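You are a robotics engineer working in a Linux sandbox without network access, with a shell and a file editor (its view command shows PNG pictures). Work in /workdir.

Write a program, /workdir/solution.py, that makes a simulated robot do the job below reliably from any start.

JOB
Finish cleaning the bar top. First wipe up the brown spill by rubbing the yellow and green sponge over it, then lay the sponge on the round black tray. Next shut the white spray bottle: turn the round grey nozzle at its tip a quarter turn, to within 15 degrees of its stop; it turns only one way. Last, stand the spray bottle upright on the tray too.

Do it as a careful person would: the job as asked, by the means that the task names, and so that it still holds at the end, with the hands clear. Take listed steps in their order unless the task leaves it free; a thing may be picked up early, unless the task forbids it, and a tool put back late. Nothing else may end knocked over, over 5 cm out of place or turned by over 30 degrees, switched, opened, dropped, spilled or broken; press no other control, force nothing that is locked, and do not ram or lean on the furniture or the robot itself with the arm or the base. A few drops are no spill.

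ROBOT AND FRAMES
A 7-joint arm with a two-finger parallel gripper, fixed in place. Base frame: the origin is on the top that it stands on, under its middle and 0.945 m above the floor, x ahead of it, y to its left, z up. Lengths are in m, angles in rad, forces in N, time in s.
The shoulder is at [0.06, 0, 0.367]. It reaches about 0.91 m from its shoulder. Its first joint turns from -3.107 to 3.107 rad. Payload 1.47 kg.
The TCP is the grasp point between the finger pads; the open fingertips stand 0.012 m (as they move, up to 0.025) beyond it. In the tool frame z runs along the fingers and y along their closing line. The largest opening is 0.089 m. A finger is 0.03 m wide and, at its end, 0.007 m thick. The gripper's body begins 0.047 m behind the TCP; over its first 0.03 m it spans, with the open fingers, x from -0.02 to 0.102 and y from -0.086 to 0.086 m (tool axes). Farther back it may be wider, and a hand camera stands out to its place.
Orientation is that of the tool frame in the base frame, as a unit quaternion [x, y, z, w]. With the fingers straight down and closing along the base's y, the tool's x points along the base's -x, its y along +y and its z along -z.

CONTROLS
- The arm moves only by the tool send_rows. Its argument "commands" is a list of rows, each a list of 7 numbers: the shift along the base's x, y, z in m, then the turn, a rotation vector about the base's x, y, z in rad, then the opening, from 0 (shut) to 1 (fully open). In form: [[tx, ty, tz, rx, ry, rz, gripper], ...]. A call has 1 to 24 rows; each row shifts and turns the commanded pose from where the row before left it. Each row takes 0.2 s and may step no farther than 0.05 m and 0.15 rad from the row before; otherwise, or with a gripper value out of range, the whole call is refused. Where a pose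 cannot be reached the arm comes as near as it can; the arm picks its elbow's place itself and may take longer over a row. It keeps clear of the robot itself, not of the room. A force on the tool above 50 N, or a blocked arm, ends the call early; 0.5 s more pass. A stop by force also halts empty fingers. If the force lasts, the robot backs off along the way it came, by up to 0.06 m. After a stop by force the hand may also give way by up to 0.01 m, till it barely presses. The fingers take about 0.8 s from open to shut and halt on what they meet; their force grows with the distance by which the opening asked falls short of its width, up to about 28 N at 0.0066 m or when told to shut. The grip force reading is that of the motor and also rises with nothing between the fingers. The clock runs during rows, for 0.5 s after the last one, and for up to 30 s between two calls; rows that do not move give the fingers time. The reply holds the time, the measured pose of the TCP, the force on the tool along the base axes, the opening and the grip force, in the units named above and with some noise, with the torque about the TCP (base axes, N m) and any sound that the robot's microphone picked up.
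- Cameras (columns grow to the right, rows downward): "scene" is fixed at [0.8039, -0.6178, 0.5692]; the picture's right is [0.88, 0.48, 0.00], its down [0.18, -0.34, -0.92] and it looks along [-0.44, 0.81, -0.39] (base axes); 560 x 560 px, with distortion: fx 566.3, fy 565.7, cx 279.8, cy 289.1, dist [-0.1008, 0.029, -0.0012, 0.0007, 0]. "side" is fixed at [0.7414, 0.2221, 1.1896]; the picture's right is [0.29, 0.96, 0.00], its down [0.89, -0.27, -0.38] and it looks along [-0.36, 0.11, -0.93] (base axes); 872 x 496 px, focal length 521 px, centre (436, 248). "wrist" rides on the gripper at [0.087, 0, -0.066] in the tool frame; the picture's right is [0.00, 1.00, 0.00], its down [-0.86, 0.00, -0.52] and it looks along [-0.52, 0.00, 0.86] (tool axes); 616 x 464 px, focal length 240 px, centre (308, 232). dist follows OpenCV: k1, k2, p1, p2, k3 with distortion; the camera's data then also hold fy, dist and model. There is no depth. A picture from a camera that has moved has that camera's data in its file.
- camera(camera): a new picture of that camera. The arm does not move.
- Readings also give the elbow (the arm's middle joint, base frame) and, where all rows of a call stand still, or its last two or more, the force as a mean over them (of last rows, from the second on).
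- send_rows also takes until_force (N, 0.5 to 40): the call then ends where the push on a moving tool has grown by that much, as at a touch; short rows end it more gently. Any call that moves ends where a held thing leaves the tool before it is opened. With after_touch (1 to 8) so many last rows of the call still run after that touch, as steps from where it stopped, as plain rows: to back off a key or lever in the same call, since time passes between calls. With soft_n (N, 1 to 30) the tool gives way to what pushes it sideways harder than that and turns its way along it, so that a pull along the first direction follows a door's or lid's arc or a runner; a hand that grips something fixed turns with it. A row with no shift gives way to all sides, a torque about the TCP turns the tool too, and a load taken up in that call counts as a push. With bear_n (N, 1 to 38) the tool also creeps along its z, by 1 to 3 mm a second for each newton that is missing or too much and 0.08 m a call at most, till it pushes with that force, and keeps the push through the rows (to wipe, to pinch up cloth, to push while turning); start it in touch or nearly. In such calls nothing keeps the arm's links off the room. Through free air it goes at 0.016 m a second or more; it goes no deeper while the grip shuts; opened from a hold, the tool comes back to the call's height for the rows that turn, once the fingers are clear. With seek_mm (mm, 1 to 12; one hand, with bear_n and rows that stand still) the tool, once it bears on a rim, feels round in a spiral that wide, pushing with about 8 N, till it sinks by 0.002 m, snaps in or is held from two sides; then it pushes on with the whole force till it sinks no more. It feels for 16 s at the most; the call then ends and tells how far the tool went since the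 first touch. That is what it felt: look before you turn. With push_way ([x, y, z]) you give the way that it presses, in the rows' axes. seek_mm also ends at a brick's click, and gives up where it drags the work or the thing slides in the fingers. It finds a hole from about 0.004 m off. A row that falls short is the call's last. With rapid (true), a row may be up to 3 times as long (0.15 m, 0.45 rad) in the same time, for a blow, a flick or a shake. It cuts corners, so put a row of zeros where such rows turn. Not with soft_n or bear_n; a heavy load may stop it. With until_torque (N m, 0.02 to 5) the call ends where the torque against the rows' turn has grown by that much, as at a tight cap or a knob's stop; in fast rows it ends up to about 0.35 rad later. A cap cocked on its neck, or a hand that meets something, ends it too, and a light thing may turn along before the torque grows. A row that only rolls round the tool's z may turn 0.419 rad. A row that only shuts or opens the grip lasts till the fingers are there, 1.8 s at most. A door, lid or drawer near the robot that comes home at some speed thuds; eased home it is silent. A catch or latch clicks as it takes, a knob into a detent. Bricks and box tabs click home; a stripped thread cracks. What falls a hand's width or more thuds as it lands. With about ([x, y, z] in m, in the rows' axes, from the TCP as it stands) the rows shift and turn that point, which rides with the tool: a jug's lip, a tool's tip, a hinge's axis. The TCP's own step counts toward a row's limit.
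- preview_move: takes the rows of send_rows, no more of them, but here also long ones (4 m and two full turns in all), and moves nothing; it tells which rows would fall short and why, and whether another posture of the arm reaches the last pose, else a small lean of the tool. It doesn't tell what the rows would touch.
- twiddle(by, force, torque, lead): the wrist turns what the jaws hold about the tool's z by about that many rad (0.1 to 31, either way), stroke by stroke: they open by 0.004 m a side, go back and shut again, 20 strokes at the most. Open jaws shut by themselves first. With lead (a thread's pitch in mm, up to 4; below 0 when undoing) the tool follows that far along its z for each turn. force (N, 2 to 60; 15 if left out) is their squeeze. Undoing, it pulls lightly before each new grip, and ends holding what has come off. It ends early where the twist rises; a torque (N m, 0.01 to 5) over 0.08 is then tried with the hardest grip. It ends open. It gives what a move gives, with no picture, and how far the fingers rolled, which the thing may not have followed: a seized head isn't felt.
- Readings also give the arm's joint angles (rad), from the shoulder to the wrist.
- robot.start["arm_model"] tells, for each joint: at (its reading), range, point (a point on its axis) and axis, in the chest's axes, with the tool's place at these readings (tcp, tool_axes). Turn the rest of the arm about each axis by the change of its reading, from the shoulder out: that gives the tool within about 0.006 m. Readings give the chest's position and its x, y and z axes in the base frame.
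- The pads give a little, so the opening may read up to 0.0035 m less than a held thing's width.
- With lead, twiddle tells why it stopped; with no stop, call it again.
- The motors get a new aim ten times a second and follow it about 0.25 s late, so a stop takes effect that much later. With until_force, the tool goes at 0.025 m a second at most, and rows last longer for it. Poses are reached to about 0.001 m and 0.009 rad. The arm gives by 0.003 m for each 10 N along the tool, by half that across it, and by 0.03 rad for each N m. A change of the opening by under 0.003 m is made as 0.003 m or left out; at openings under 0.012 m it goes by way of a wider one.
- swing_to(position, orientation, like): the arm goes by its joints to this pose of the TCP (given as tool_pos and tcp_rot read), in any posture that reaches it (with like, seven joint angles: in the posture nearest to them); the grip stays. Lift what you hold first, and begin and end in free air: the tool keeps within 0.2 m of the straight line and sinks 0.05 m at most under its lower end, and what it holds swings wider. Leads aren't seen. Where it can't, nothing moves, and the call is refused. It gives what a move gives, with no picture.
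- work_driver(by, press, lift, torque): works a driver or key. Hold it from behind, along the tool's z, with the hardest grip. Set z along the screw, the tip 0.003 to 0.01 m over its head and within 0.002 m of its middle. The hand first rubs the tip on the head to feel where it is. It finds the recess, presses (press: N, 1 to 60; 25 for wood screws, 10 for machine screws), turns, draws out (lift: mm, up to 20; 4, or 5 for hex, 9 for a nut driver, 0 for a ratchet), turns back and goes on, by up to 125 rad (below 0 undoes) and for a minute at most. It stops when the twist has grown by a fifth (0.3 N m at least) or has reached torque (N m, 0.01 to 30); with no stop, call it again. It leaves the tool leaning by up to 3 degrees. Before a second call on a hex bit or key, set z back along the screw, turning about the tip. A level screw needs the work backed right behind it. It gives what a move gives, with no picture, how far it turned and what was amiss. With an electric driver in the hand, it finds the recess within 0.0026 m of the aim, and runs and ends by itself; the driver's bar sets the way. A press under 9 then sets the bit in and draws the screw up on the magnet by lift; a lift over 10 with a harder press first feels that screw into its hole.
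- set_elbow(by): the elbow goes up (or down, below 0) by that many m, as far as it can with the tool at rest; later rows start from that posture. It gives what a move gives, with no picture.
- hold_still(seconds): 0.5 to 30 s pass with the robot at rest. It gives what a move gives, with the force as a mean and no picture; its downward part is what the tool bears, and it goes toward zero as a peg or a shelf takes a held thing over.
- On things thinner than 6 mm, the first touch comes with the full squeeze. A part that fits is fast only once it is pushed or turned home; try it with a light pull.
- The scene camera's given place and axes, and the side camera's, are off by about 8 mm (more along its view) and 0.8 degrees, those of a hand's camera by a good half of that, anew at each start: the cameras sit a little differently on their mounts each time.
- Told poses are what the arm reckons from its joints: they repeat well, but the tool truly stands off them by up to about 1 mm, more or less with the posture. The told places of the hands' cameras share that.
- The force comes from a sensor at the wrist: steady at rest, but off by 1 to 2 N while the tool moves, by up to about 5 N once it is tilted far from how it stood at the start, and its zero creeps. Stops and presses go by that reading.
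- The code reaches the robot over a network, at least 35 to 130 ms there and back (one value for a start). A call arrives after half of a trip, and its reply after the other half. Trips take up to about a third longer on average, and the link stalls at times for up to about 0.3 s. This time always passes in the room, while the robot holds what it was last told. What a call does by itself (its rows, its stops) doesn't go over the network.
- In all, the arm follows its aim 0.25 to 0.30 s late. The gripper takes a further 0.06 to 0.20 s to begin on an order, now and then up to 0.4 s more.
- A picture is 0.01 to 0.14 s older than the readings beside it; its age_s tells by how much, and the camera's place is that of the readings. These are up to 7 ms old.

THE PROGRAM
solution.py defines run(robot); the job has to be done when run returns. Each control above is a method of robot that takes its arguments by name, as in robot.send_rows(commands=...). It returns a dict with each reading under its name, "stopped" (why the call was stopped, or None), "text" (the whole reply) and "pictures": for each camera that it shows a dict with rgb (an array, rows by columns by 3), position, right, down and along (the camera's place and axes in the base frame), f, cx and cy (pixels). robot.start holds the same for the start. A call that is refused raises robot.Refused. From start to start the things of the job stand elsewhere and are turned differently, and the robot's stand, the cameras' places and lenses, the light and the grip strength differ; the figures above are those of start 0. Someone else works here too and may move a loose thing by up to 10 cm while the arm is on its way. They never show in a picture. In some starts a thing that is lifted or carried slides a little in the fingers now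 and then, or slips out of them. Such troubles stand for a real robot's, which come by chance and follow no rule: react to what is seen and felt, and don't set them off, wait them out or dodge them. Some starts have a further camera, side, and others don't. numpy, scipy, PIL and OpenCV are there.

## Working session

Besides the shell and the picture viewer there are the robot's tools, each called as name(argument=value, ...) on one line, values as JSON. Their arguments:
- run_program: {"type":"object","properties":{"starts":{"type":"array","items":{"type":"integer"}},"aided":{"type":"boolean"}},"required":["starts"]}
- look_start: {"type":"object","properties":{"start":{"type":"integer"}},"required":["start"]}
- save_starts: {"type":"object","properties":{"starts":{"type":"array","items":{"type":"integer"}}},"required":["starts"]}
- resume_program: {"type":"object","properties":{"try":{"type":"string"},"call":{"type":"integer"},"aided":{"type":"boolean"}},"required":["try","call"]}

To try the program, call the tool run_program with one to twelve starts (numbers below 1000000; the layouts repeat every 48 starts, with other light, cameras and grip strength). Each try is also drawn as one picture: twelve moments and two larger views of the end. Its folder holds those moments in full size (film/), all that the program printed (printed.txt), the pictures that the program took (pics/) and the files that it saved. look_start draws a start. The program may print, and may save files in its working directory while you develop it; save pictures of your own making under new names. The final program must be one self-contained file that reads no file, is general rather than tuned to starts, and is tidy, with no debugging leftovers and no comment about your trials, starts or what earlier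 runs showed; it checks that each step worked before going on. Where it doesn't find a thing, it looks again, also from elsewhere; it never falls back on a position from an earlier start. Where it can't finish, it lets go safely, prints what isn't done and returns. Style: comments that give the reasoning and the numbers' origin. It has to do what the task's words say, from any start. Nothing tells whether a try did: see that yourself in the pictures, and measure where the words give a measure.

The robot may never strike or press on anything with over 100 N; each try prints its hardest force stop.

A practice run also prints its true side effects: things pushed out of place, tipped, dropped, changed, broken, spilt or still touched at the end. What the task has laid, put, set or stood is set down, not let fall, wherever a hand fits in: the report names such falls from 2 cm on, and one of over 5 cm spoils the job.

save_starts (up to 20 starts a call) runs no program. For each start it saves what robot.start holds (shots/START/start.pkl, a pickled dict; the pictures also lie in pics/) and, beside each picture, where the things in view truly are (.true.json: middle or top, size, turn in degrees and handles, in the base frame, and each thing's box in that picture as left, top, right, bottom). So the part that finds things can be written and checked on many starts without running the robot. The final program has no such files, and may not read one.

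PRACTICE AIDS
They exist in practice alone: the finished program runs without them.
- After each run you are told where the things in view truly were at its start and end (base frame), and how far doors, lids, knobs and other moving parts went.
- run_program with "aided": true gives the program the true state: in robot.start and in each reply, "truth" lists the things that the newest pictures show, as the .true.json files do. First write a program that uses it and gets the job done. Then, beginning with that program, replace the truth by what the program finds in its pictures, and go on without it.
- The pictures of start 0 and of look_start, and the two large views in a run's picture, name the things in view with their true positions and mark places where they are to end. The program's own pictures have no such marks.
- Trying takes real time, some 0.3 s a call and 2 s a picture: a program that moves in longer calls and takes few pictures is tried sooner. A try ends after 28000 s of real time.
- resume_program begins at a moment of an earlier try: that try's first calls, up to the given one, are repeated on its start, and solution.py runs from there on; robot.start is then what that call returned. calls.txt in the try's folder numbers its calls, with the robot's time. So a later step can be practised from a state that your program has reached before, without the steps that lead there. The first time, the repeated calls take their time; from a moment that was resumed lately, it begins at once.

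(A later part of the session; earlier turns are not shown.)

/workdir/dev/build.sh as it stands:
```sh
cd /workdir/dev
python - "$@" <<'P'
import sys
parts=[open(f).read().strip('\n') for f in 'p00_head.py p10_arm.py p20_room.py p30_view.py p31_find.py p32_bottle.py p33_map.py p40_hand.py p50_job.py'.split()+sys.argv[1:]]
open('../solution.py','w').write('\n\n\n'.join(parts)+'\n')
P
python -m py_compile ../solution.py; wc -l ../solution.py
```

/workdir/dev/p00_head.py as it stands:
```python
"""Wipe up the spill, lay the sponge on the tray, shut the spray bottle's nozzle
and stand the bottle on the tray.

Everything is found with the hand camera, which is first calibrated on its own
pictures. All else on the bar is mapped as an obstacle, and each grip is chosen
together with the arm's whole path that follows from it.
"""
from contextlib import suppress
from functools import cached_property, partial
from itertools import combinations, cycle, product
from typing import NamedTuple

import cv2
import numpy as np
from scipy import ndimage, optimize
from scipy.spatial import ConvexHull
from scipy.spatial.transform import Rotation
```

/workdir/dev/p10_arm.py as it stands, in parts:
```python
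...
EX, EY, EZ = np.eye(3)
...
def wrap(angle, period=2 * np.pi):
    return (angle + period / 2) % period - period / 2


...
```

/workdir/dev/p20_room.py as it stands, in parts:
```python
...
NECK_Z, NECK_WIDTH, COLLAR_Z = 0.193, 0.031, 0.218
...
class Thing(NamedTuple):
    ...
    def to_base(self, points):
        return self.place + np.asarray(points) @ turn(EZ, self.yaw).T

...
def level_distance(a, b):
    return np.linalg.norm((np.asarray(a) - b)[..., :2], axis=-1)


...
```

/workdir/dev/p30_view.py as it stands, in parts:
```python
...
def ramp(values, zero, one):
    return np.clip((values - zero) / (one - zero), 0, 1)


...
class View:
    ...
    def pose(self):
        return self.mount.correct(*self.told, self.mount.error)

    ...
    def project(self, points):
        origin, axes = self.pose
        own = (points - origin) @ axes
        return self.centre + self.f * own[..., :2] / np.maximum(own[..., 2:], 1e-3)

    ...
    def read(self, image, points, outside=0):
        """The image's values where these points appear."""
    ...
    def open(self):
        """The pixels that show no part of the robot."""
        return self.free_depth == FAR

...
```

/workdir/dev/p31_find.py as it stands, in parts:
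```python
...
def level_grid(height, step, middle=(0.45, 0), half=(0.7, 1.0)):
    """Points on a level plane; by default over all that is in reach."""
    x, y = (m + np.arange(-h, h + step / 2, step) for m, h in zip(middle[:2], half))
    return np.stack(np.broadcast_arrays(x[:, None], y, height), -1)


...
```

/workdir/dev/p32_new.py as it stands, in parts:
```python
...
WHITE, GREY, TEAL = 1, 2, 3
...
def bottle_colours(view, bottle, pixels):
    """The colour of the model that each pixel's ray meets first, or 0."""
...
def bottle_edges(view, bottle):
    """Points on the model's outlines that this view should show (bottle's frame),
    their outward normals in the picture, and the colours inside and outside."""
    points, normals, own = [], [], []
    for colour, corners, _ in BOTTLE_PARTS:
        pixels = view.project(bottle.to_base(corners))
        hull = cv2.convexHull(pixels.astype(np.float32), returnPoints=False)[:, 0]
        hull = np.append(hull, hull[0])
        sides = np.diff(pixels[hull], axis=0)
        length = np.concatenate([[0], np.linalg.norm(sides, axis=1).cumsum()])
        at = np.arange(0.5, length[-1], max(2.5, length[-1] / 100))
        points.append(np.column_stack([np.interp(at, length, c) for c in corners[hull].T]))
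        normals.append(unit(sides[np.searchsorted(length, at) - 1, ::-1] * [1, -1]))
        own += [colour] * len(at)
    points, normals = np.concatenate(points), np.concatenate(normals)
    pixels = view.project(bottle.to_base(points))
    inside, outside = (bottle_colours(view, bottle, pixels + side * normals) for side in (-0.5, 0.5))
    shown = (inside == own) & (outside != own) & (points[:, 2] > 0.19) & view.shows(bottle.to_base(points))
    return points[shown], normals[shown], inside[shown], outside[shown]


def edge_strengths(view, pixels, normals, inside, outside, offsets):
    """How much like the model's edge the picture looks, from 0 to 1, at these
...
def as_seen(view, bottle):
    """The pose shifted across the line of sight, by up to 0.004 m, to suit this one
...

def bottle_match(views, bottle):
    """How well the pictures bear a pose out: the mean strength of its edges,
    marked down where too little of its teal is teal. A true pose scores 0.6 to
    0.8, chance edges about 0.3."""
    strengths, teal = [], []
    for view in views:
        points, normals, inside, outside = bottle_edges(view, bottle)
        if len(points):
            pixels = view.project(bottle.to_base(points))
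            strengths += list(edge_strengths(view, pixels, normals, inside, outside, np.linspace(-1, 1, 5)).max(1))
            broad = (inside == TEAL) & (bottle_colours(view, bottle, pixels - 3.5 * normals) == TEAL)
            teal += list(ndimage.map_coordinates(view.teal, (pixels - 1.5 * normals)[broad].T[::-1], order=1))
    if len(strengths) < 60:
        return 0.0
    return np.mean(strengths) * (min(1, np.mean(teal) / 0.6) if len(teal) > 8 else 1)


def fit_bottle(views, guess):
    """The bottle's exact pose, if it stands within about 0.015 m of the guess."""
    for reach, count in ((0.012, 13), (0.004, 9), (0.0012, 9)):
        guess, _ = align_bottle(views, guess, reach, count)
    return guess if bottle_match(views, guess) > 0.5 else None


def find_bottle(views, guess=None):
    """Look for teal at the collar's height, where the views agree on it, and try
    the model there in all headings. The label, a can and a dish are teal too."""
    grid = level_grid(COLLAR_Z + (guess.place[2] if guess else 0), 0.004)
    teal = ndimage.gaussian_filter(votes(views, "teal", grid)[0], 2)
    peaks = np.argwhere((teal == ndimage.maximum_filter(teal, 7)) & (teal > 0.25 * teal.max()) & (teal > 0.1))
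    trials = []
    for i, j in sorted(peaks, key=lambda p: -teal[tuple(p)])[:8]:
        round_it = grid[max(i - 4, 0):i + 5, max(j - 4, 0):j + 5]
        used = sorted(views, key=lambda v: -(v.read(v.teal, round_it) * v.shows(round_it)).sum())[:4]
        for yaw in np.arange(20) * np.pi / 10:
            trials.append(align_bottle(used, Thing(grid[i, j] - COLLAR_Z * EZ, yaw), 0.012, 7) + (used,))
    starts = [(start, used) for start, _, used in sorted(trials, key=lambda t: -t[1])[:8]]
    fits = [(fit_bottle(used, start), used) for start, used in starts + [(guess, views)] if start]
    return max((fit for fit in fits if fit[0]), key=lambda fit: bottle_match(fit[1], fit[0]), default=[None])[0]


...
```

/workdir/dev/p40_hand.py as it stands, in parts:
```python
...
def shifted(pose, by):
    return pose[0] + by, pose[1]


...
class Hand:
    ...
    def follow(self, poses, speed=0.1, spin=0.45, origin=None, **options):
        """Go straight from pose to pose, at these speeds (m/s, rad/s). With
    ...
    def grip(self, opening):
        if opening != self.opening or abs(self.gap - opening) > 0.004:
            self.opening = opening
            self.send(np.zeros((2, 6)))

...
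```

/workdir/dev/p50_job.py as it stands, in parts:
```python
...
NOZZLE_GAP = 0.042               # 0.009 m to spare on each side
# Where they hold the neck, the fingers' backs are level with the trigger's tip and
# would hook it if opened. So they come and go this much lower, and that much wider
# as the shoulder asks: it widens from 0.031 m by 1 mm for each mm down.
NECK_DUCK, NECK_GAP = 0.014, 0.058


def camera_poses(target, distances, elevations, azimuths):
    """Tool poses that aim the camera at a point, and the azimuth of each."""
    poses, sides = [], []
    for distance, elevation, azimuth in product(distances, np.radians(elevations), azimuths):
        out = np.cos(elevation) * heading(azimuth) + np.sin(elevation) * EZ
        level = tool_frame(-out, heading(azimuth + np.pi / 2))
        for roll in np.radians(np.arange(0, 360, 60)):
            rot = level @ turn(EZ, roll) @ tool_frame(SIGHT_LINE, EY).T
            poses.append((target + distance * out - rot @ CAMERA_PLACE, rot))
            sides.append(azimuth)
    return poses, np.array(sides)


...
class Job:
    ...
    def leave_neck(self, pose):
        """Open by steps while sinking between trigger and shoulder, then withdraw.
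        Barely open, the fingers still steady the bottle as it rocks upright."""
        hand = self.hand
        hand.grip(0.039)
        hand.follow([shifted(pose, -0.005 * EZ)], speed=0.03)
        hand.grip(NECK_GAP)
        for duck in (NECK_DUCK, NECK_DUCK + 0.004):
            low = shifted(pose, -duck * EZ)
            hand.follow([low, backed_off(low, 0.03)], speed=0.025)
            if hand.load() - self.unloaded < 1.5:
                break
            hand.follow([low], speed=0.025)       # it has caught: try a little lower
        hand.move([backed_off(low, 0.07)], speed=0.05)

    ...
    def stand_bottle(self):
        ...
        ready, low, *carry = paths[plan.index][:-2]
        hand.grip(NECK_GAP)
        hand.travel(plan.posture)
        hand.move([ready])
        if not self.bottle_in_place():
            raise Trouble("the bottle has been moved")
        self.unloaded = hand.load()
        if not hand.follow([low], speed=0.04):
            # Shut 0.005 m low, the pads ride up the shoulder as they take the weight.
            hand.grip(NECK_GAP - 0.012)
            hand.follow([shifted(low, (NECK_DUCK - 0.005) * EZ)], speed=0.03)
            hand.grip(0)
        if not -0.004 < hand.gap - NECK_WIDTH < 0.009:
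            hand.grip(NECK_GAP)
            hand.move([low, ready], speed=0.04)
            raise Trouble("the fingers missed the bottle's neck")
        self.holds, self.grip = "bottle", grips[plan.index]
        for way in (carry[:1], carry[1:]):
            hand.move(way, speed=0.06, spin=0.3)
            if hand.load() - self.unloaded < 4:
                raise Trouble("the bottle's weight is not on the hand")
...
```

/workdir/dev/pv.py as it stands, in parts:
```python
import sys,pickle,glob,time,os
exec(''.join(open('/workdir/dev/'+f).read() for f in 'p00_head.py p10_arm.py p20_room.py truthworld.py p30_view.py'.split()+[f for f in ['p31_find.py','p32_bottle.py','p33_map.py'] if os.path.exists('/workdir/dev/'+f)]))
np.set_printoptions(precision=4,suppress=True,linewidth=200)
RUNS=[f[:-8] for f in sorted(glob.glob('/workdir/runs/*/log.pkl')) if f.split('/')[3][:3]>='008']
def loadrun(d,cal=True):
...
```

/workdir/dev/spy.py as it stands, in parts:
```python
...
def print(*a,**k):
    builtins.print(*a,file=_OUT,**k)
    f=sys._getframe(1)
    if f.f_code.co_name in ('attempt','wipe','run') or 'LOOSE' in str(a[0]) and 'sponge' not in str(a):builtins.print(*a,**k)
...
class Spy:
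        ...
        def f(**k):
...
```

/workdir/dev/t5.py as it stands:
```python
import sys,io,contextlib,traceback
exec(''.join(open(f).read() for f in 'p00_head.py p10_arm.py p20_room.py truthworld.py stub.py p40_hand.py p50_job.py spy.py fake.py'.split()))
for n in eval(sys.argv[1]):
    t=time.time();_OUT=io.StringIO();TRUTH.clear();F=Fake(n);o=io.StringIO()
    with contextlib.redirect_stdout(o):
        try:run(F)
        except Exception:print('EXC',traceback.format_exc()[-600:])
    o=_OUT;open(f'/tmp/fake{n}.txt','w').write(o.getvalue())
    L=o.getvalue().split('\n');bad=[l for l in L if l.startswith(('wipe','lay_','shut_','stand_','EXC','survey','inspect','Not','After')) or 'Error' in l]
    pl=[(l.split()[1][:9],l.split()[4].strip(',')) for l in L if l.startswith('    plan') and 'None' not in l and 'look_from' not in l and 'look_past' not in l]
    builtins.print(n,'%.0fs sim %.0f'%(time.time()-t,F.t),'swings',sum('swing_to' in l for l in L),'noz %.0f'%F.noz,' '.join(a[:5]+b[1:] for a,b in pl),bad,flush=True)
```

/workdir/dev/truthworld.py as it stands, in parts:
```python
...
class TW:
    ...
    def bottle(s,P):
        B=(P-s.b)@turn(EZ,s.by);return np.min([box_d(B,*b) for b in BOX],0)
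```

View /workdir/dev/v.png

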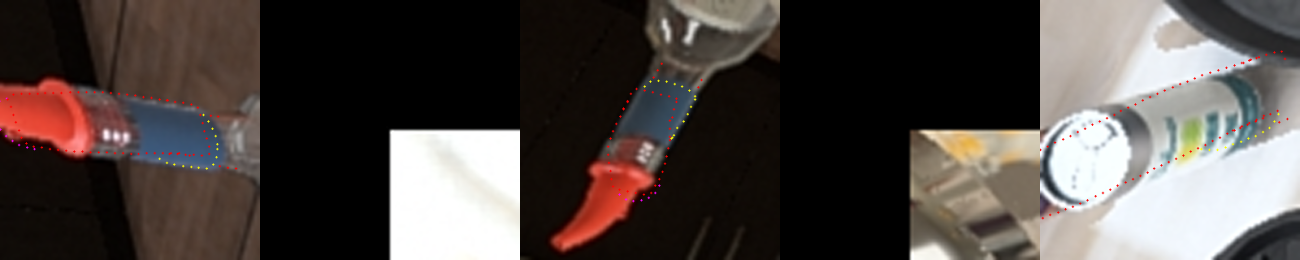

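```bash
cd /workdir/dev && cat p30_view.py p31_find.py p33_map.py
```

```text
# ---------------------------------------------------------------- pictures

BODY_EDGE = np.array([0.022, 0, -0.047])     # the gripper's body fills the picture below this
FAR = 3.0
COLUMN_BALLS = [(z * EZ, COLUMN_RADIUS) for z in np.arange(0.12, 0.41, 0.04)]


def ramp(values, zero, one):
    return np.clip((values - zero) / (one - zero), 0, 1)


def box_corners(low, high):
    return np.array(list(product(*zip(low, high))), float)


def tamed(misses, scale):
    """Residuals whose squares grow only logarithmically, so that outliers count little."""
    return np.sign(misses) * scale * np.sqrt(np.log1p((misses / scale) ** 2))


class Mount:
    """How the hand camera really sits: a shift and a turn, in its own axes, from
    its told pose. They are a few millimetres and half a degree, too much for the
    0.014 m long nozzle, so they are measured from the survey's pictures."""

    SPREAD = np.array([0.005] * 3 + [0.008] * 3)

    def __init__(self):
        self.error = np.zeros(6)
        self.bar_colour = np.full(3, 215.0)

    @staticmethod
    def correct(origin, axes, error):
        return origin + axes @ error[:3], axes @ Rotation.from_rotvec(error[3:]).as_matrix()

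    def calibrate(self, views):
        """Make the rays to matching spots of any two pictures meet. Most spots
        are wood grain, whose rays must also meet on the bar top, at z = 0."""
        pairs = []
        self.balance(views)
        for i, j in combinations(range(len(views)), 2):
            (rays_i, looks_i), (rays_j, looks_j) = views[i].spots, views[j].spots
            if min(len(rays_i), len(rays_j)) > 1:
                pairs += [(i, j, *rays_i[m.queryIdx], *rays_j[m.trainIdx])
                          for m, second in cv2.BFMatcher().knnMatch(looks_i, looks_j, k=2)
                          if m.distance < 0.75 * second.distance]
        if len(pairs) < 100:
            return False
        pairs = np.array(pairs)
        i, j = pairs[:, :2].astype(int).T
        told = [np.array([view.told[k] for view in views]) for k in (0, 1)]

        def misses(error):
            """By how many pixels each pair's rays miss each other, and the bar top."""
            origin, axes = self.correct(*told, error)
            a, b, base = apply(axes[i], pairs[:, 2:5]), apply(axes[j], pairs[:, 5:]), origin[j] - origin[i]
            normal = np.cross(a, b)
            sine = np.linalg.norm(normal, axis=1) + 1e-9
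            far_a, far_b = ((np.cross(base, v) * normal).sum(1) / sine ** 2 for v in (b, a))
            far = np.hypot(far_a, far_b) + 0.1
            height = (origin[i, 2] + far_a * a[:, 2] + origin[j, 2] + far_b * b[:, 2]) / 2
            return views[0].f / far * np.array([(base * normal).sum(1) / sine, height * sine])

        def fit(gate, more):
            """One robust fit, to the pairs that miss by less than `gate` pixels."""
            good = abs(misses(self.error)) < gate
            good[1] &= good[0]
            self.error = optimize.least_squares(
                lambda e: np.concatenate([tamed(misses(e)[good], gate / 5),
                                          0.3 * e / self.SPREAD, more(e)]),
                self.error, x_scale=self.SPREAD).x
            return good[0].sum()

        self.error = np.zeros(6)
        for gate in (8, 3, 1.2):
            agreeing = fit(gate, lambda e: [])
        # From afar a shift looks much like a turn; the near fingertips tell them apart.
        fingers = self.finger_misses(views)
        off = fingers(self.error)
        if abs(off).max() < 15 and abs(off[0] - off[2]) < 3:
            agreeing = fit(1.5, lambda e: 5 * fingers(e))
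        return agreeing > 100 and (abs(self.error) < 5 * self.SPREAD).all()

    def balance(self, views):
        """The pale bar top, which is the brightest fifth of what is not burnt
        out, is the yardstick for all colours, whatever the light."""
        pixels = np.concatenate([view.rgb[view.open][::7] for view in views]).astype(float)
        pixels = pixels[pixels.max(1) < 252]
        self.bar_colour = np.median(pixels[pixels.sum(1) > np.percentile(pixels.sum(1), 80)], 0)

    def finger_misses(self, views):
        """A function of the error: by how many pixels the model's fingertips miss
        the top and the inner corner of their outlines. In the brightest of all
        pictures, pixel by pixel, only the black fingers stay dark."""
        fine = 4
        bright = np.max([view.rgb for view in views], 0).mean(-1, dtype=np.float32)
        bright = cv2.resize(cv2.GaussianBlur(bright, (0, 0), 0.7), None, fx=fine, fy=fine)
        half, tip = views[0].gap / 2, fingertip(views[0].gap)
        marks, seen = [], []
        for side in (-1, 1):
            marks += [(0.0133, side * (half + 0.004), tip), (-0.0133, side * (half + 0.001), tip)]
            pos, rot = views[0].tool
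            u, v = np.round(fine * views[0].project(pos + rot @ [0, side * half, tip - 0.008])).astype(int)
            window = bright[v - 55 * fine:v + 40 * fine, u - 45 * fine:u + 45 * fine]
            dark, light = window[55 * fine, 45 * fine], np.median(window[:10 * fine])
            blobs, _ = ndimage.label(window <= dark + 0.3 * (light - dark))
            finger = blobs == blobs[55 * fine, 45 * fine]
            top = (finger.sum(1) > 6 * fine).argmax()
            inner = np.nonzero(finger.sum(0) > 2 * fine)[0][::side][:1].sum()
            seen += [(v + top + 0.5) / fine - 55.5, (u + inner + 0.5) / fine - 45.5]
        seen = (np.array(seen) - views[0].centre[[1, 0, 1, 0]]) / views[0].f
        told = np.mean([(view.tool[0] + np.array(marks) @ view.tool[1].T - view.told[0]) @ view.told[1]
                        for view in views], 0)

        def misses(error):
            origin, axes = self.correct(np.zeros(3), np.eye(3), error)
            own = (told - origin) @ axes
            return views[0].f * (own[range(4), [1, 0, 1, 0]] / own[:, 2] - seen)

        return misses


class View:
    """One picture from the hand camera."""

    def __init__(self, picture, mount, tool, gap, robot_balls):
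        self.rgb, self.mount = picture["rgb"], mount
        self.tool, self.gap, self.robot_balls = tool, gap, robot_balls
        self.f, self.centre = picture["f"], np.array([picture["cx"], picture["cy"]]) - 0.5
        axes = np.column_stack([picture[name] for name in ("right", "down", "along")])
        self.told = np.array(picture["position"], float), Rotation.from_matrix(axes).as_matrix()
        self.shape = self.rgb.shape[:2]

    @property
    def pose(self):
        return self.mount.correct(*self.told, self.mount.error)

    def own_rays(self, pixels):
        flat = (np.asarray(pixels, float) - self.centre) / self.f
        return unit(np.concatenate([flat, np.ones_like(flat[..., :1])], -1))

    def project(self, points):
        origin, axes = self.pose
        own = (points - origin) @ axes
        return self.centre + self.f * own[..., :2] / np.maximum(own[..., 2:], 1e-3)

    def onto(self, pixels, height):
        """Where the pixels' rays meet a level plane."""
        origin, axes = self.pose
        rays = self.own_rays(pixels) @ axes.T
        return origin + rays * (height - origin[2]) / np.minimum(rays[..., 2:], -1e-3)

    def read(self, image, points, outside=0):
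        """The image's values where these points appear."""
        pixels = np.clip(self.project(points), -9, 9999).astype(np.float32)
        table = np.zeros((-(-pixels[..., 0].size // 1000) * 1000, 2), np.float32)
        table[:pixels[..., 0].size] = pixels.reshape(-1, 2)
        values = cv2.remap(np.asarray(image, np.float32), table.reshape(-1, 1000, 2), None,
                           cv2.INTER_LINEAR, borderValue=(outside,) * 3)
        return values.reshape(-1, *image.shape[2:])[:pixels[..., 0].size].reshape(points.shape[:-1] + image.shape[2:])

    @cached_property
    def free_depth(self):
        """How far each pixel sees before it meets the robot; FAR where it does not."""
        rays = self.own_rays(np.stack(np.indices(self.shape)[::-1], -1)).astype(np.float32)
        origin, axes = self.told
        depth = np.full(self.shape, FAR, np.float32)
        depth[int(self.project(self.tool[0] + self.tool[1] @ BODY_EDGE)[1]):] = 0
        for centre, radius in [*zip(*self.robot_balls), *COLUMN_BALLS]:
            own = (centre - origin) @ axes
            distance = np.linalg.norm(own)
            if distance > 0.03:
                behind = rays @ (own / distance).astype(np.float32) > np.sqrt(1 - ((radius + 0.004) / distance) ** 2)
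                depth[behind] = np.minimum(depth[behind], distance - radius)
        for box in (PLATE, ([*POLE - 0.03, 0.1], [*POLE + 0.03, 0.5])):
            outline = box_corners(*box)
            if ((outline - origin) @ axes[:, 2]).min() > 0.02:
                hull = cv2.convexHull(self.project(outline).astype(np.int32))
                behind = cv2.fillConvexPoly(np.zeros(self.shape, np.uint8), hull, 1) > 0
                depth[behind] = np.minimum(depth[behind], box_distance(origin, *box))
        return depth

    @cached_property
    def open(self):
        """The pixels that show no part of the robot."""
        return self.free_depth == FAR

    def shows(self, points):
        """Which points are in the picture, and not behind the robot."""
        return self.read(self.free_depth, points) > np.linalg.norm(points - self.pose[0], axis=-1)

    @cached_property
    def tints(self):
        """Lightness, log(green / red) and log(blue / green), against the bar top."""
        colour = cv2.GaussianBlur((self.rgb / self.mount.bar_colour).astype(np.float32), (0, 0), 0.6) + 0.02
        red, green, blue = np.moveaxis(colour, -1, 0)
        return green, np.log(green / red), np.log(blue / green)

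    # The colours, each from 0 to 1. In the two tints the bar and all that is white,
    # grey or black lie at (0, 0) to (0.1, 0.1), the scourer near (0.5, -0.25), the
    # foam (-0.05, -0.5), the collar (0.8, 0.07), the spill (-0.17, -0.24), and the
    # floor (-0.2, -0.12) at a lightness of 0.3. The limits lie between these.

    @cached_property
    def green(self):
        _, a, b = self.tints
        return ramp(a, 0.12, 0.3) * ramp(b, -0.04, -0.11)

    @cached_property
    def yellow(self):
        _, a, b = self.tints
        return ramp(a - 0.8 * b, 0.1, 0.22) * ramp(b, -0.12, -0.25) * (1 - self.green)

    @cached_property
    def teal(self):
        light, a, b = self.tints
        return ramp(a, 0.17, 0.35) * ramp(b, -0.1, -0.04) * ramp(light, 0.06, 0.1)

    @cached_property
    def brown(self):
        light, a, b = self.tints
        return (ramp(b, -0.07, -0.15) * ramp(a, -0.04, -0.1) * ramp(a, -0.36, -0.28)
                * ramp(light, 0.4, 0.5) * (1 - self.yellow))

    @cached_property
    def black(self):
        light, a, b = self.tints
        return ramp(light, 0.72, 0.58) * ramp(a + b, -0.14, -0.04) * ramp(a, 0.28, 0.2)

    @cached_property
    def floor(self):
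        light, a, b = self.tints
        return (light < 0.6) & (a + b < -0.05) & (a > -0.45) & (b > -0.4)

    @cached_property
    def past_fingers(self):
        """The open pixels, and those round the black fingers that are pale or coloured."""
        by_fingers = (self.free_depth > 0) & (self.free_depth < 0.13)
        return self.open | by_fingers & ((self.tints[0] > 0.65) | (self.green + self.yellow > 0.5))

    @cached_property
    def edge_layers(self):
        light, a, b = self.tints
        return np.dstack([np.log(light), a, b, self.teal])

    @cached_property
    def spots(self):
        """Rays to distinctive spots, and what each looks like."""
        grey = cv2.cvtColor(self.rgb, cv2.COLOR_RGB2GRAY)
        sift = cv2.SIFT_create(1500, contrastThreshold=0.012, enable_precise_upscale=True)
        spots, looks = sift.detectAndCompute(grey, self.open.astype(np.uint8))
        return self.own_rays(np.reshape([spot.pt for spot in spots], (-1, 2))), looks

# ---------------------------------------------------------------- finding things

def level_grid(height, step, middle=(0.45, 0), half=(0.7, 1.0)):
    """Points on a level plane; by default over all that is in reach."""
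    x, y = (m + np.arange(-h, h + step / 2, step) for m, h in zip(middle[:2], half))
    return np.stack(np.broadcast_arrays(x[:, None], y, height), -1)


def votes(views, colour, points):
    """For each point: the sum of this colour over the views, and how many see it."""
    seen = [view.shows(points).astype(np.float32) for view in views]
    return (sum(view.read(getattr(view, colour), points) * s for view, s in zip(views, seen)), sum(seen))


def find_tray(views, near=None):
    """The place where a black disc of the tray's size fits best, with none round it."""
    step = 0.004
    grid = level_grid(TRAY_RIM, step) if near is None else level_grid(TRAY_RIM, step, near.place, (0.36, 0.36))
    black, seen = votes(views, "black", grid)
    radius = level_distance(level_grid(0, step, (0, 0), (0.2, 0.2)), 0)
    inside, round_it = ramp(radius, TRAY_RADIUS + step / 2, TRAY_RADIUS - step / 2), radius < 0.2
    share = np.minimum(seen, 1) * (2 * black / np.maximum(seen, 1e-6) - 1)
    score = cv2.filter2D(share, -1, (2 * inside - 1) * round_it, borderType=cv2.BORDER_CONSTANT)
    if near is not None:
        # Where too little of the rim shows, the tray is taken to have stayed.
        score -= 1500 * level_distance(grid, near.place)
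    place = grid.reshape(-1, 3)[score.argmax()] * [1, 1, 0]
    distance = level_distance(grid, place)
    within, ring = distance < TRAY_RADIUS, abs(distance - TRAY_RADIUS - 0.015) < 0.008
    if (np.minimum(seen, 1)[within].mean() > (0.6 if near is None else 0.15)
            and black[within].sum() > 0.6 * seen[within].sum() and black[ring].sum() <= 0.4 * seen[ring].sum()):
        return Thing(place)
    return None


def find_spill(views):
    """Points all over the spill: the smoothest brown patch with pale bar top round
    it. The cork coaster has its colour and size, but is more speckled than wood."""
    step = 0.003
    grid = level_grid(0, step)
    brown, seen = votes(views, "brown", grid)
    patches, _ = ndimage.label(ndimage.binary_opening(brown > np.maximum(0.4 * seen, 1.3), iterations=2))
    grains = [abs(cv2.GaussianBlur(view.tints[0], (0, 0), 0.7) / cv2.GaussianBlur(view.tints[0], (0, 0), 2) - 1)
              for view in views]
    best, least = None, 1.5
    for k in 1 + np.nonzero(np.bincount(patches.ravel())[1:] * step ** 2 > 0.0025)[0]:
        patch = ndimage.binary_fill_holes(patches == k)
        inner = grid[ndimage.binary_erosion(patch, iterations=4)]
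        ring = grid[abs(ndimage.distance_transform_edt(~patch) * step - 0.025) < 0.008]
        speckle = []
        for view, grain in zip(views, grains):
            pale = ring[view.read((view.tints[0] > 0.8) & view.open, ring) > 0.99]
            if len(inner) and view.read(view.brown * view.open, inner).mean() > 0.85 and len(pale) > len(ring) / 2:
                speckle.append(np.median(view.read(grain, inner)) / np.median(view.read(grain, pale) + 0.001))
        if len(speckle) > 1 and np.median(speckle) < least:
            best, least = grid[patch], np.median(speckle)
    return best


def spill_remains(views, spill):
    """The points round the former spill that are brown in any view (a lamp's
    glare can hide them in another), and the share of it that the views show."""
    step = 0.002
    grid = level_grid(0, step, spill.mean(0), np.ptp(spill, axis=0) / 2 + 0.03)
    brown, seen = np.zeros(grid.shape[:2], bool), np.zeros(len(spill), bool)
    for view in views:
        clear = view.open & ~ndimage.binary_dilation(view.green + view.yellow > 0.5, iterations=4)
        brown |= view.read(view.brown * clear, grid) > 0.5
        seen |= view.read(clear, spill) > 0.5
    return grid[ndimage.binary_opening(brown, np.ones((2, 2)))], seen.mean()


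def sponge_skin(step=0.003):
    """Points on the sponge about its middle, their normals times area, and which are green."""
    points, normals = [], []
    for axis, side in product(range(3), (-1, 1)):
        counts = np.where(np.arange(3) == axis, 1, np.round(SPONGE / step)).astype(int)
        face = ((np.indices(counts).reshape(3, -1).T + 0.5) / counts - 0.5) * SPONGE
        face[:, axis] = side * SPONGE[axis] / 2
        points.append(face)
        normals.append(0 * face + side * np.eye(3)[axis] * SPONGE.prod() / SPONGE[axis] / len(face))
    points = np.concatenate(points)
    return points, np.concatenate(normals), points[:, 2] > SPONGE[2] / 2 - SCOURER


def find_sponge(views, tray=None, rests=tuple(SPONGE_RESTS)):
    """The pose in which the sponge's model covers the most green and yellow
    pixels and the fewest others."""
    skin, normals, is_green = sponge_skin()
    # Red: what a green point earns; green: what a yellow one earns; blue: seen at all.
    gains = [np.dstack([2 * v.green + 1.2 * v.yellow - 1, 2 * v.yellow + 1.2 * v.green - 1, 1 + 0 * v.green])
             * v.past_fingers[..., None] for v in views]

    def thing(x, rest):
        on_tray = tray is not None and level_distance(x[:2], tray.place[:2]) < TRAY_FLAT
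        return Thing(np.array([x[0], x[1], TRAY_FLOOR * on_tray]), x[2], rest)

    def cover(x, rest, used):
        """Pixels matched less pixels missed, pixels seen, and pixels in all."""
        own = SPONGE_RESTS[rest].T
        points = thing(x, rest).to_base(skin @ own + sponge_size(rest)[2] / 2 * EZ)
        facing, sums = normals @ own @ turn(EZ, x[2]).T, np.zeros(3)
        for k in used:
            rays = views[k].pose[0] - points
            area = np.maximum((rays * facing).sum(1), 0) * views[k].f ** 2 / (rays ** 2).sum(1) ** 1.5
            gain = views[k].read(gains[k], points)
            sums += area @ np.where(is_green, gain[:, 0], gain[:, 1]), area @ gain[:, 2], area.sum()
        return sums

    guesses = []
    for view in views:
        blobs, count = ndimage.label(ndimage.binary_opening((view.green + view.yellow > 0.5) & view.past_fingers))
        for k in 1 + np.nonzero(np.bincount(blobs.ravel())[1:] > 100)[0]:
            place = view.onto(np.argwhere(blobs == k).mean(0)[::-1], 0.025)
            size = (blobs == k).sum() * (np.linalg.norm(place - view.pose[0]) / view.f) ** 2
            if (0.0012 < size < 0.04 and level_distance(place, 0) < 1.2
                    and all(level_distance(place, other) > 0.025 for other in guesses)):
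                guesses.append(place)
    trials = []
    for place, rest in product(guesses, rests):
        used = [k for k, view in enumerate(views) if view.read(1 + 0 * view.green, place[None])[0]]
        turns = np.arange(0, 2 * np.pi if rest in ("side", "end") else np.pi, np.pi / 8)
        score, yaw = max((cover(np.array([*place[:2], yaw]), rest, used)[0], yaw) for yaw in turns)
        trials.append((score, np.array([*place[:2], yaw]), rest, used))
    best, most = None, 0
    for _, x, rest, used in sorted(trials, key=lambda trial: -trial[0])[:5]:
        x = optimize.minimize(lambda x: -cover(x, rest, used)[0], x, method="Nelder-Mead", options=dict(
            initial_simplex=x + np.vstack([np.zeros(3), np.diag([0.012, 0.012, 0.3])]), xatol=5e-4, fatol=1)).x
        score, seen, whole = cover(x, rest, used)
        if score > max(most, 0.55 * seen) and seen > 0.3 * whole:
            best, most = thing(x, rest), score
    return best


# ---------------------------------------------------------------- mapping the rest

def bare_margins(view, tray):
    """For each pixel, how many pixels away the nearest one is that does not show
    bare bar top, spill, tray, floor or robot. Clear glass and polished steel take on
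    these colours, but give themselves away by their edges."""
    light, a, b = view.tints
    even = cv2.morphologyEx(light, cv2.MORPH_GRADIENT, np.ones((3, 3))) < 0.12 * (light + 0.3)
    below = view.onto(np.stack(np.indices(view.shape)[::-1], -1), TRAY_RIM)
    pale = (light > 0.55) & (abs(a) < 0.17) & (abs(b) < 0.2) | (view.brown > 0.3)
    black_behind = (level_distance(below, tray.place) < TRAY_RADIUS) | ~view.open
    dark = black_behind & (view.black > 0.5) | view.floor
    return ndimage.distance_transform_edt((pale | dark) & even)


def near(mask, distance):
    """The cells of the map within this distance of a marked one."""
    return ndimage.distance_transform_edt(~mask) * Room.GRID_STEP <= distance


def map_clutter(views, room, spill):
    """A grid of distances to the other things on the bar. A cell is empty if a
    view looks through it at a bare surface. Of the rest, those count that rise
    from a footprint, and those above one that account for what nothing else in
    the pictures does, like the rim of a clear glass."""
    step = Room.GRID_STEP
    cells = Room.GRID_LOW + step * np.stack(np.indices((*Room.GRID_SHAPE[:2], int(TALLEST / step))), -1)
    ground = cells[:, :, 0] + 0.006 * EZ
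    margins = [bare_margins(view, room.tray) for view in views]
    floor, seen = votes(views, "floor", ground)
    bare = sum((view.read(margin, ground) > 1.5) & view.shows(ground) for view, margin in zip(views, margins))
    known = ((room.bottle_distance(ground + 0.05 * EZ) < 0.015) | (box_distance(ground, *PLATE) < 0.015)
             | (room.sponge_distance(ground) < 0.025) | (level_distance(ground, room.tray.place) < TRAY_RADIUS + 0.018))
    known[tuple(np.round((spill - Room.GRID_LOW)[:, :2] / step).astype(int).T)] = True
    footprint = ndimage.gaussian_filter(np.where(known, 0, 1 - bare / np.maximum(seen, 1)), 1) > 0.5

    def emptied(view, margin, points):
        half_cell = 0.7 * step * view.f / np.linalg.norm(points - view.pose[0], axis=-1)
        return (view.read(margin, points) > half_cell) & view.shows(points)

    maybe = near(footprint, 0.03) & ~known
    against = np.full(cells.shape[:3], len(views))
    against[maybe] = sum(emptied(view, margin, cells[maybe]) for view, margin in zip(views, margins))
    solid, layer = np.zeros(against.shape, bool), footprint
    for k in range(1, solid.shape[2]):
        # Things widen upwards by one in three at most.
        layer = solid[..., k] = (layer if k % 3 else near(layer, step)) & (against[..., k] == 0)
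    solid &= room.bottle_distance(cells) > 0.02

    # The bar's own edge looks like a footprint, but has no glass above it.
    inland = ~near(ndimage.binary_opening(floor > 0.7 * seen + 0.1, iterations=3), 0.07)
    loose = (against <= 1) & ~solid & inland[..., None] & (room.bottle_distance(cells) > 0.03)
    looks, support = 0, -2 * against[loose]
    for view, margin in zip(views, margins):
        drawn = np.zeros(view.shape, bool)
        pixels = np.round(view.project(cells[solid | known[..., None] & (cells[..., 2] < 0.035)])).astype(int)
        drawn[tuple(pixels[((pixels >= 0) & (pixels < view.shape[::-1])).all(1)].T[::-1])] = True
        unexplained = view.open & (ndimage.distance_transform_edt(~drawn) > 4)
        support += (view.read(unexplained, cells[loose]) > 0.5) & ~emptied(view, margin, cells[loose])
        looks += view.shows(cells[loose])
    loose[loose] = support >= np.clip(looks - 1, 2, 3)
    groups, _ = ndimage.label(loose, np.ones((3, 3, 3)))
    solid |= loose & (np.bincount(groups.ravel())[groups] >= 8)

    height = (solid * cells[..., 2]).max(-1, keepdims=True)
    # Pale tops come out up to 0.02 m too low. What is lower than the sponge is left out.
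    filled = (step * np.arange(Room.GRID_SHAPE[2]) <= height + 0.021) & (height > 0.035)
    return step * ndimage.distance_transform_edt(~filled)
```

```bash
cd /workdir/dev && rm p32_new.py && python - <<'E'
s=open('p32_bottle.py').read()
a=s.index('def bottle_match');b=s.index('def fit_bottle')
s=s[:a]+'''def bottle_match(views, bottle):
    """How well the pictures bear a pose out: the mean strength of its edges, marked
    down where too little of its teal is teal, or of its white is white. A true pose
    scores 0.6 to 0.8, chance edges about 0.3."""
    strengths, shares = [], {TEAL: [], WHITE: []}
    for view in views:
        points, normals, inside, outside = bottle_edges(view, bottle)
        if len(points):
            pixels = view.project(bottle.to_base(points))
            strengths += list(edge_strengths(view, pixels, normals, inside, outside, np.linspace(-1, 1, 5)).max(1))
            broad = bottle_colours(view, bottle, pixels - 3.5 * normals) == inside
            for colour, image in ((TEAL, view.teal), (WHITE, view.white)):
                deeper = (pixels - 1.5 * normals)[broad & (inside == colour)]
                shares[colour] += list(ndimage.map_coordinates(image, deeper.T[::-1], order=1))
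    if len(strengths) < 60:
        return 0.0
    return np.mean(strengths) * np.prod([min(1, np.mean(share) / 0.6) for share in shares.values() if len(share) > 8])


'''+s[b:]
old="""    grid = level_grid(COLLAR_Z + (guess.place[2] if guess else 0), 0.004)
"""
new="""    grid = (level_grid(COLLAR_Z + guess.place[2], 0.004, guess.place, (0.2, 0.2)) if guess
            else level_grid(COLLAR_Z, 0.004))
"""
assert old in s;s=s.replace(old,new)
s=s.replace("""(points[:, 2] > 0.19) & view""","""(points[:, 2] > NECK_Z - 0.003) & view""")
open('p32_bottle.py','w').write(s)
s=open('p30_view.py').read()
old='''    @cached_property
    def black(self):'''
new='''    @cached_property
    def white(self):
        light, a, b = self.tints
        return ramp(light, 0.35, 0.5) * ramp(np.hypot(a - 0.05, b - 0.05), 0.27, 0.17)

'''+old
s=s.replace(old,new);open('p30_view.py','w').write(s)
E
cat > c27.py <<'E'
exec(open('pv.py').read())
for d in RUNS:
    try:A,M,V=loadrun(d)
    except Exception as e:print(d,'skip');continue
    if len(V)<14 or 'sweep' not in V[0].who:continue
    b=find_bottle(V[:10]);r=[]
    for vs in (V[10:12],V[10:11],V[11:12],V[12:14]):
        x=find_bottle(vs);r.append('none' if x is None else '%.0fmm/%.0f(%.2f)'%(1000*level_distance(x.place,b.place),np.degrees(wrap(x.yaw-b.yaw)),bottle_match(vs[:2],x)))
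    w=[]
    for v in V:
        if 'inspect' in v.who:continue
        x=as_seen(v,b) if np.linalg.norm(v.pose[0]-b.place-.24*EZ)<.45 else b
        P,n,i,o=bottle_edges(v,x)
        if len(P)<60:continue
        px=v.project(x.to_base(P));br=(bottle_colours(v,x,px-3.5*n)==i)&(i==WHITE)
        if br.sum()>8:w.append(ndimage.map_coordinates(v.white,(px-1.5*n)[br].T[::-1],order=1).mean())
    print(d[-14:],' '.join(r),np.round(np.sort(w)[:5],2),len(w),flush=True)
E
OMP_NUM_THREADS=1 timeout 560 python c27.py
```

```text
uns/008_start0 none none none none [0.96 0.97 0.99 1.   1.  ] 13
uns/008_start1 none none none none [0.88 0.96 1.   1.   1.  ] 13
uns/008_start2 none none none none [0.96 0.97 1.   1.   1.  ] 12
uns/008_start3 none none none none [0.97 0.98 0.99 0.99 1.  ] 15
ns/009_start52 none none none none [0.82 0.94 0.98 1.   1.  ] 11
ns/009_start53 none none none none [0.96 0.96 0.98 1.   1.  ] 14
ns/009_start54 none none none none [0.99 0.99 1.   1.   1.  ] 13
ns/009_start55 none none none none [0.79 0.92 0.99 1.   1.  ] 11
ns/009_start56 none none none none [0.91 0.95 0.95 0.98 0.99] 13
ns/009_start57 none none none none [1. 1. 1. 1. 1.] 12
ns/009_start61 none none none none [0.94 0.96 0.96 0.99 1.  ] 15
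ns/009_start64 none none none none [0.95 0.95 0.97 0.99 1.  ] 15
ns/009_start67 none none none none [0.96 0.96 0.97 0.98 0.99] 14
ns/009_start70 none none none none [0.97 0.98 0.99 1.   1.  ] 14
ns/009_start83 none none none none [0.95 0.97 0.98 1.   1.  ] 15
ns/009_start86 none none none none [0.99 0.99 1.   1.   1.  ] 13
s/010_start100 1mm/1(0.70) 1mm/1(0.85) 416mm/-67(0.59) none [0.   0.   0.17 0.38 0.41] 40
s/010_start105 0mm/-1(0.68) 0mm/0(0.65) 0mm/-0(0.70) none [0.74 0.99 1.   1.   1.  ] 20
s/014_start110 2mm/2(0.69) 1mm/-3(0.76) none 1mm/3(0.77) [0.92 0.94 0.98 0.98 0.98] 18
s/014_start113 0mm/1(0.70) 0mm/1(0.86) none 1mm/-0(0.81) [0.88 0.89 0.9  0.95 0.99] 17
s/014_start148 1mm/2(0.59) 0mm/0(0.65) none none [0.9  0.92 0.97 0.98 0.98] 15
```

```bash
cd /workdir/dev && python - <<'E'
s=open('p50_job.py').read()
a=s.index("# Where they hold the neck");b=s.index("\n\ndef camera_poses")
s=s[:a]+'''# Where they hold the neck, the fingers' backs are level with the trigger's tip and
# would hook it if opened. So they come and go lower down, by these steps of opening
# and depth, which follow the shoulder as it widens from the 0.031 m neck.
NECK_STEPS = ((0.039, 0.005), (0.046, 0.011), (0.058, 0.014))
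NECK_GAP, NECK_DUCK = NECK_STEPS[-1]
'''+s[b:]
old='''        hand.grip(0.039)
        hand.follow([shifted(pose, -0.005 * EZ)], speed=0.03)
        hand.grip(NECK_GAP)
        for duck in'''
new='''        for gap, duck in NECK_STEPS:
            hand.grip(gap)
            hand.follow([shifted(pose, -duck * EZ)], speed=0.03)
        for duck in'''
assert old in s;s=s.replace(old,new)
old='''            # Shut 0.005 m low, the pads ride up the shoulder as they take the weight.
            hand.grip(NECK_GAP - 0.012)
            hand.follow([shifted(low, (NECK_DUCK - 0.005) * EZ)], speed=0.03)
            hand.grip(0)
'''
new='''            for gap, duck in NECK_STEPS[-2::-1]:
                hand.follow([shifted(low, (NECK_DUCK - duck) * EZ)], speed=0.03)
                hand.grip(gap)
            hand.grip(0)         # the pads ride up the shoulder as they take the weight
'''
assert old in s;s=s.replace(old,new)
open('p50_job.py','w').write(s)
E
sh build.sh spy.py; OMP_NUM_THREADS=1 python t5.py '[0,40]'
```

```text
1984 ../solution.py
0 13s sim 199 swings 52 noz 0 plan_.031 carry.031 carry.036 turn_.053 stand.049 []
40 15s sim 210 swings 52 noz 0 plan_.055 press.055 plan_.055 carry.055 carry.036 turn_.055 stand.023 []
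```

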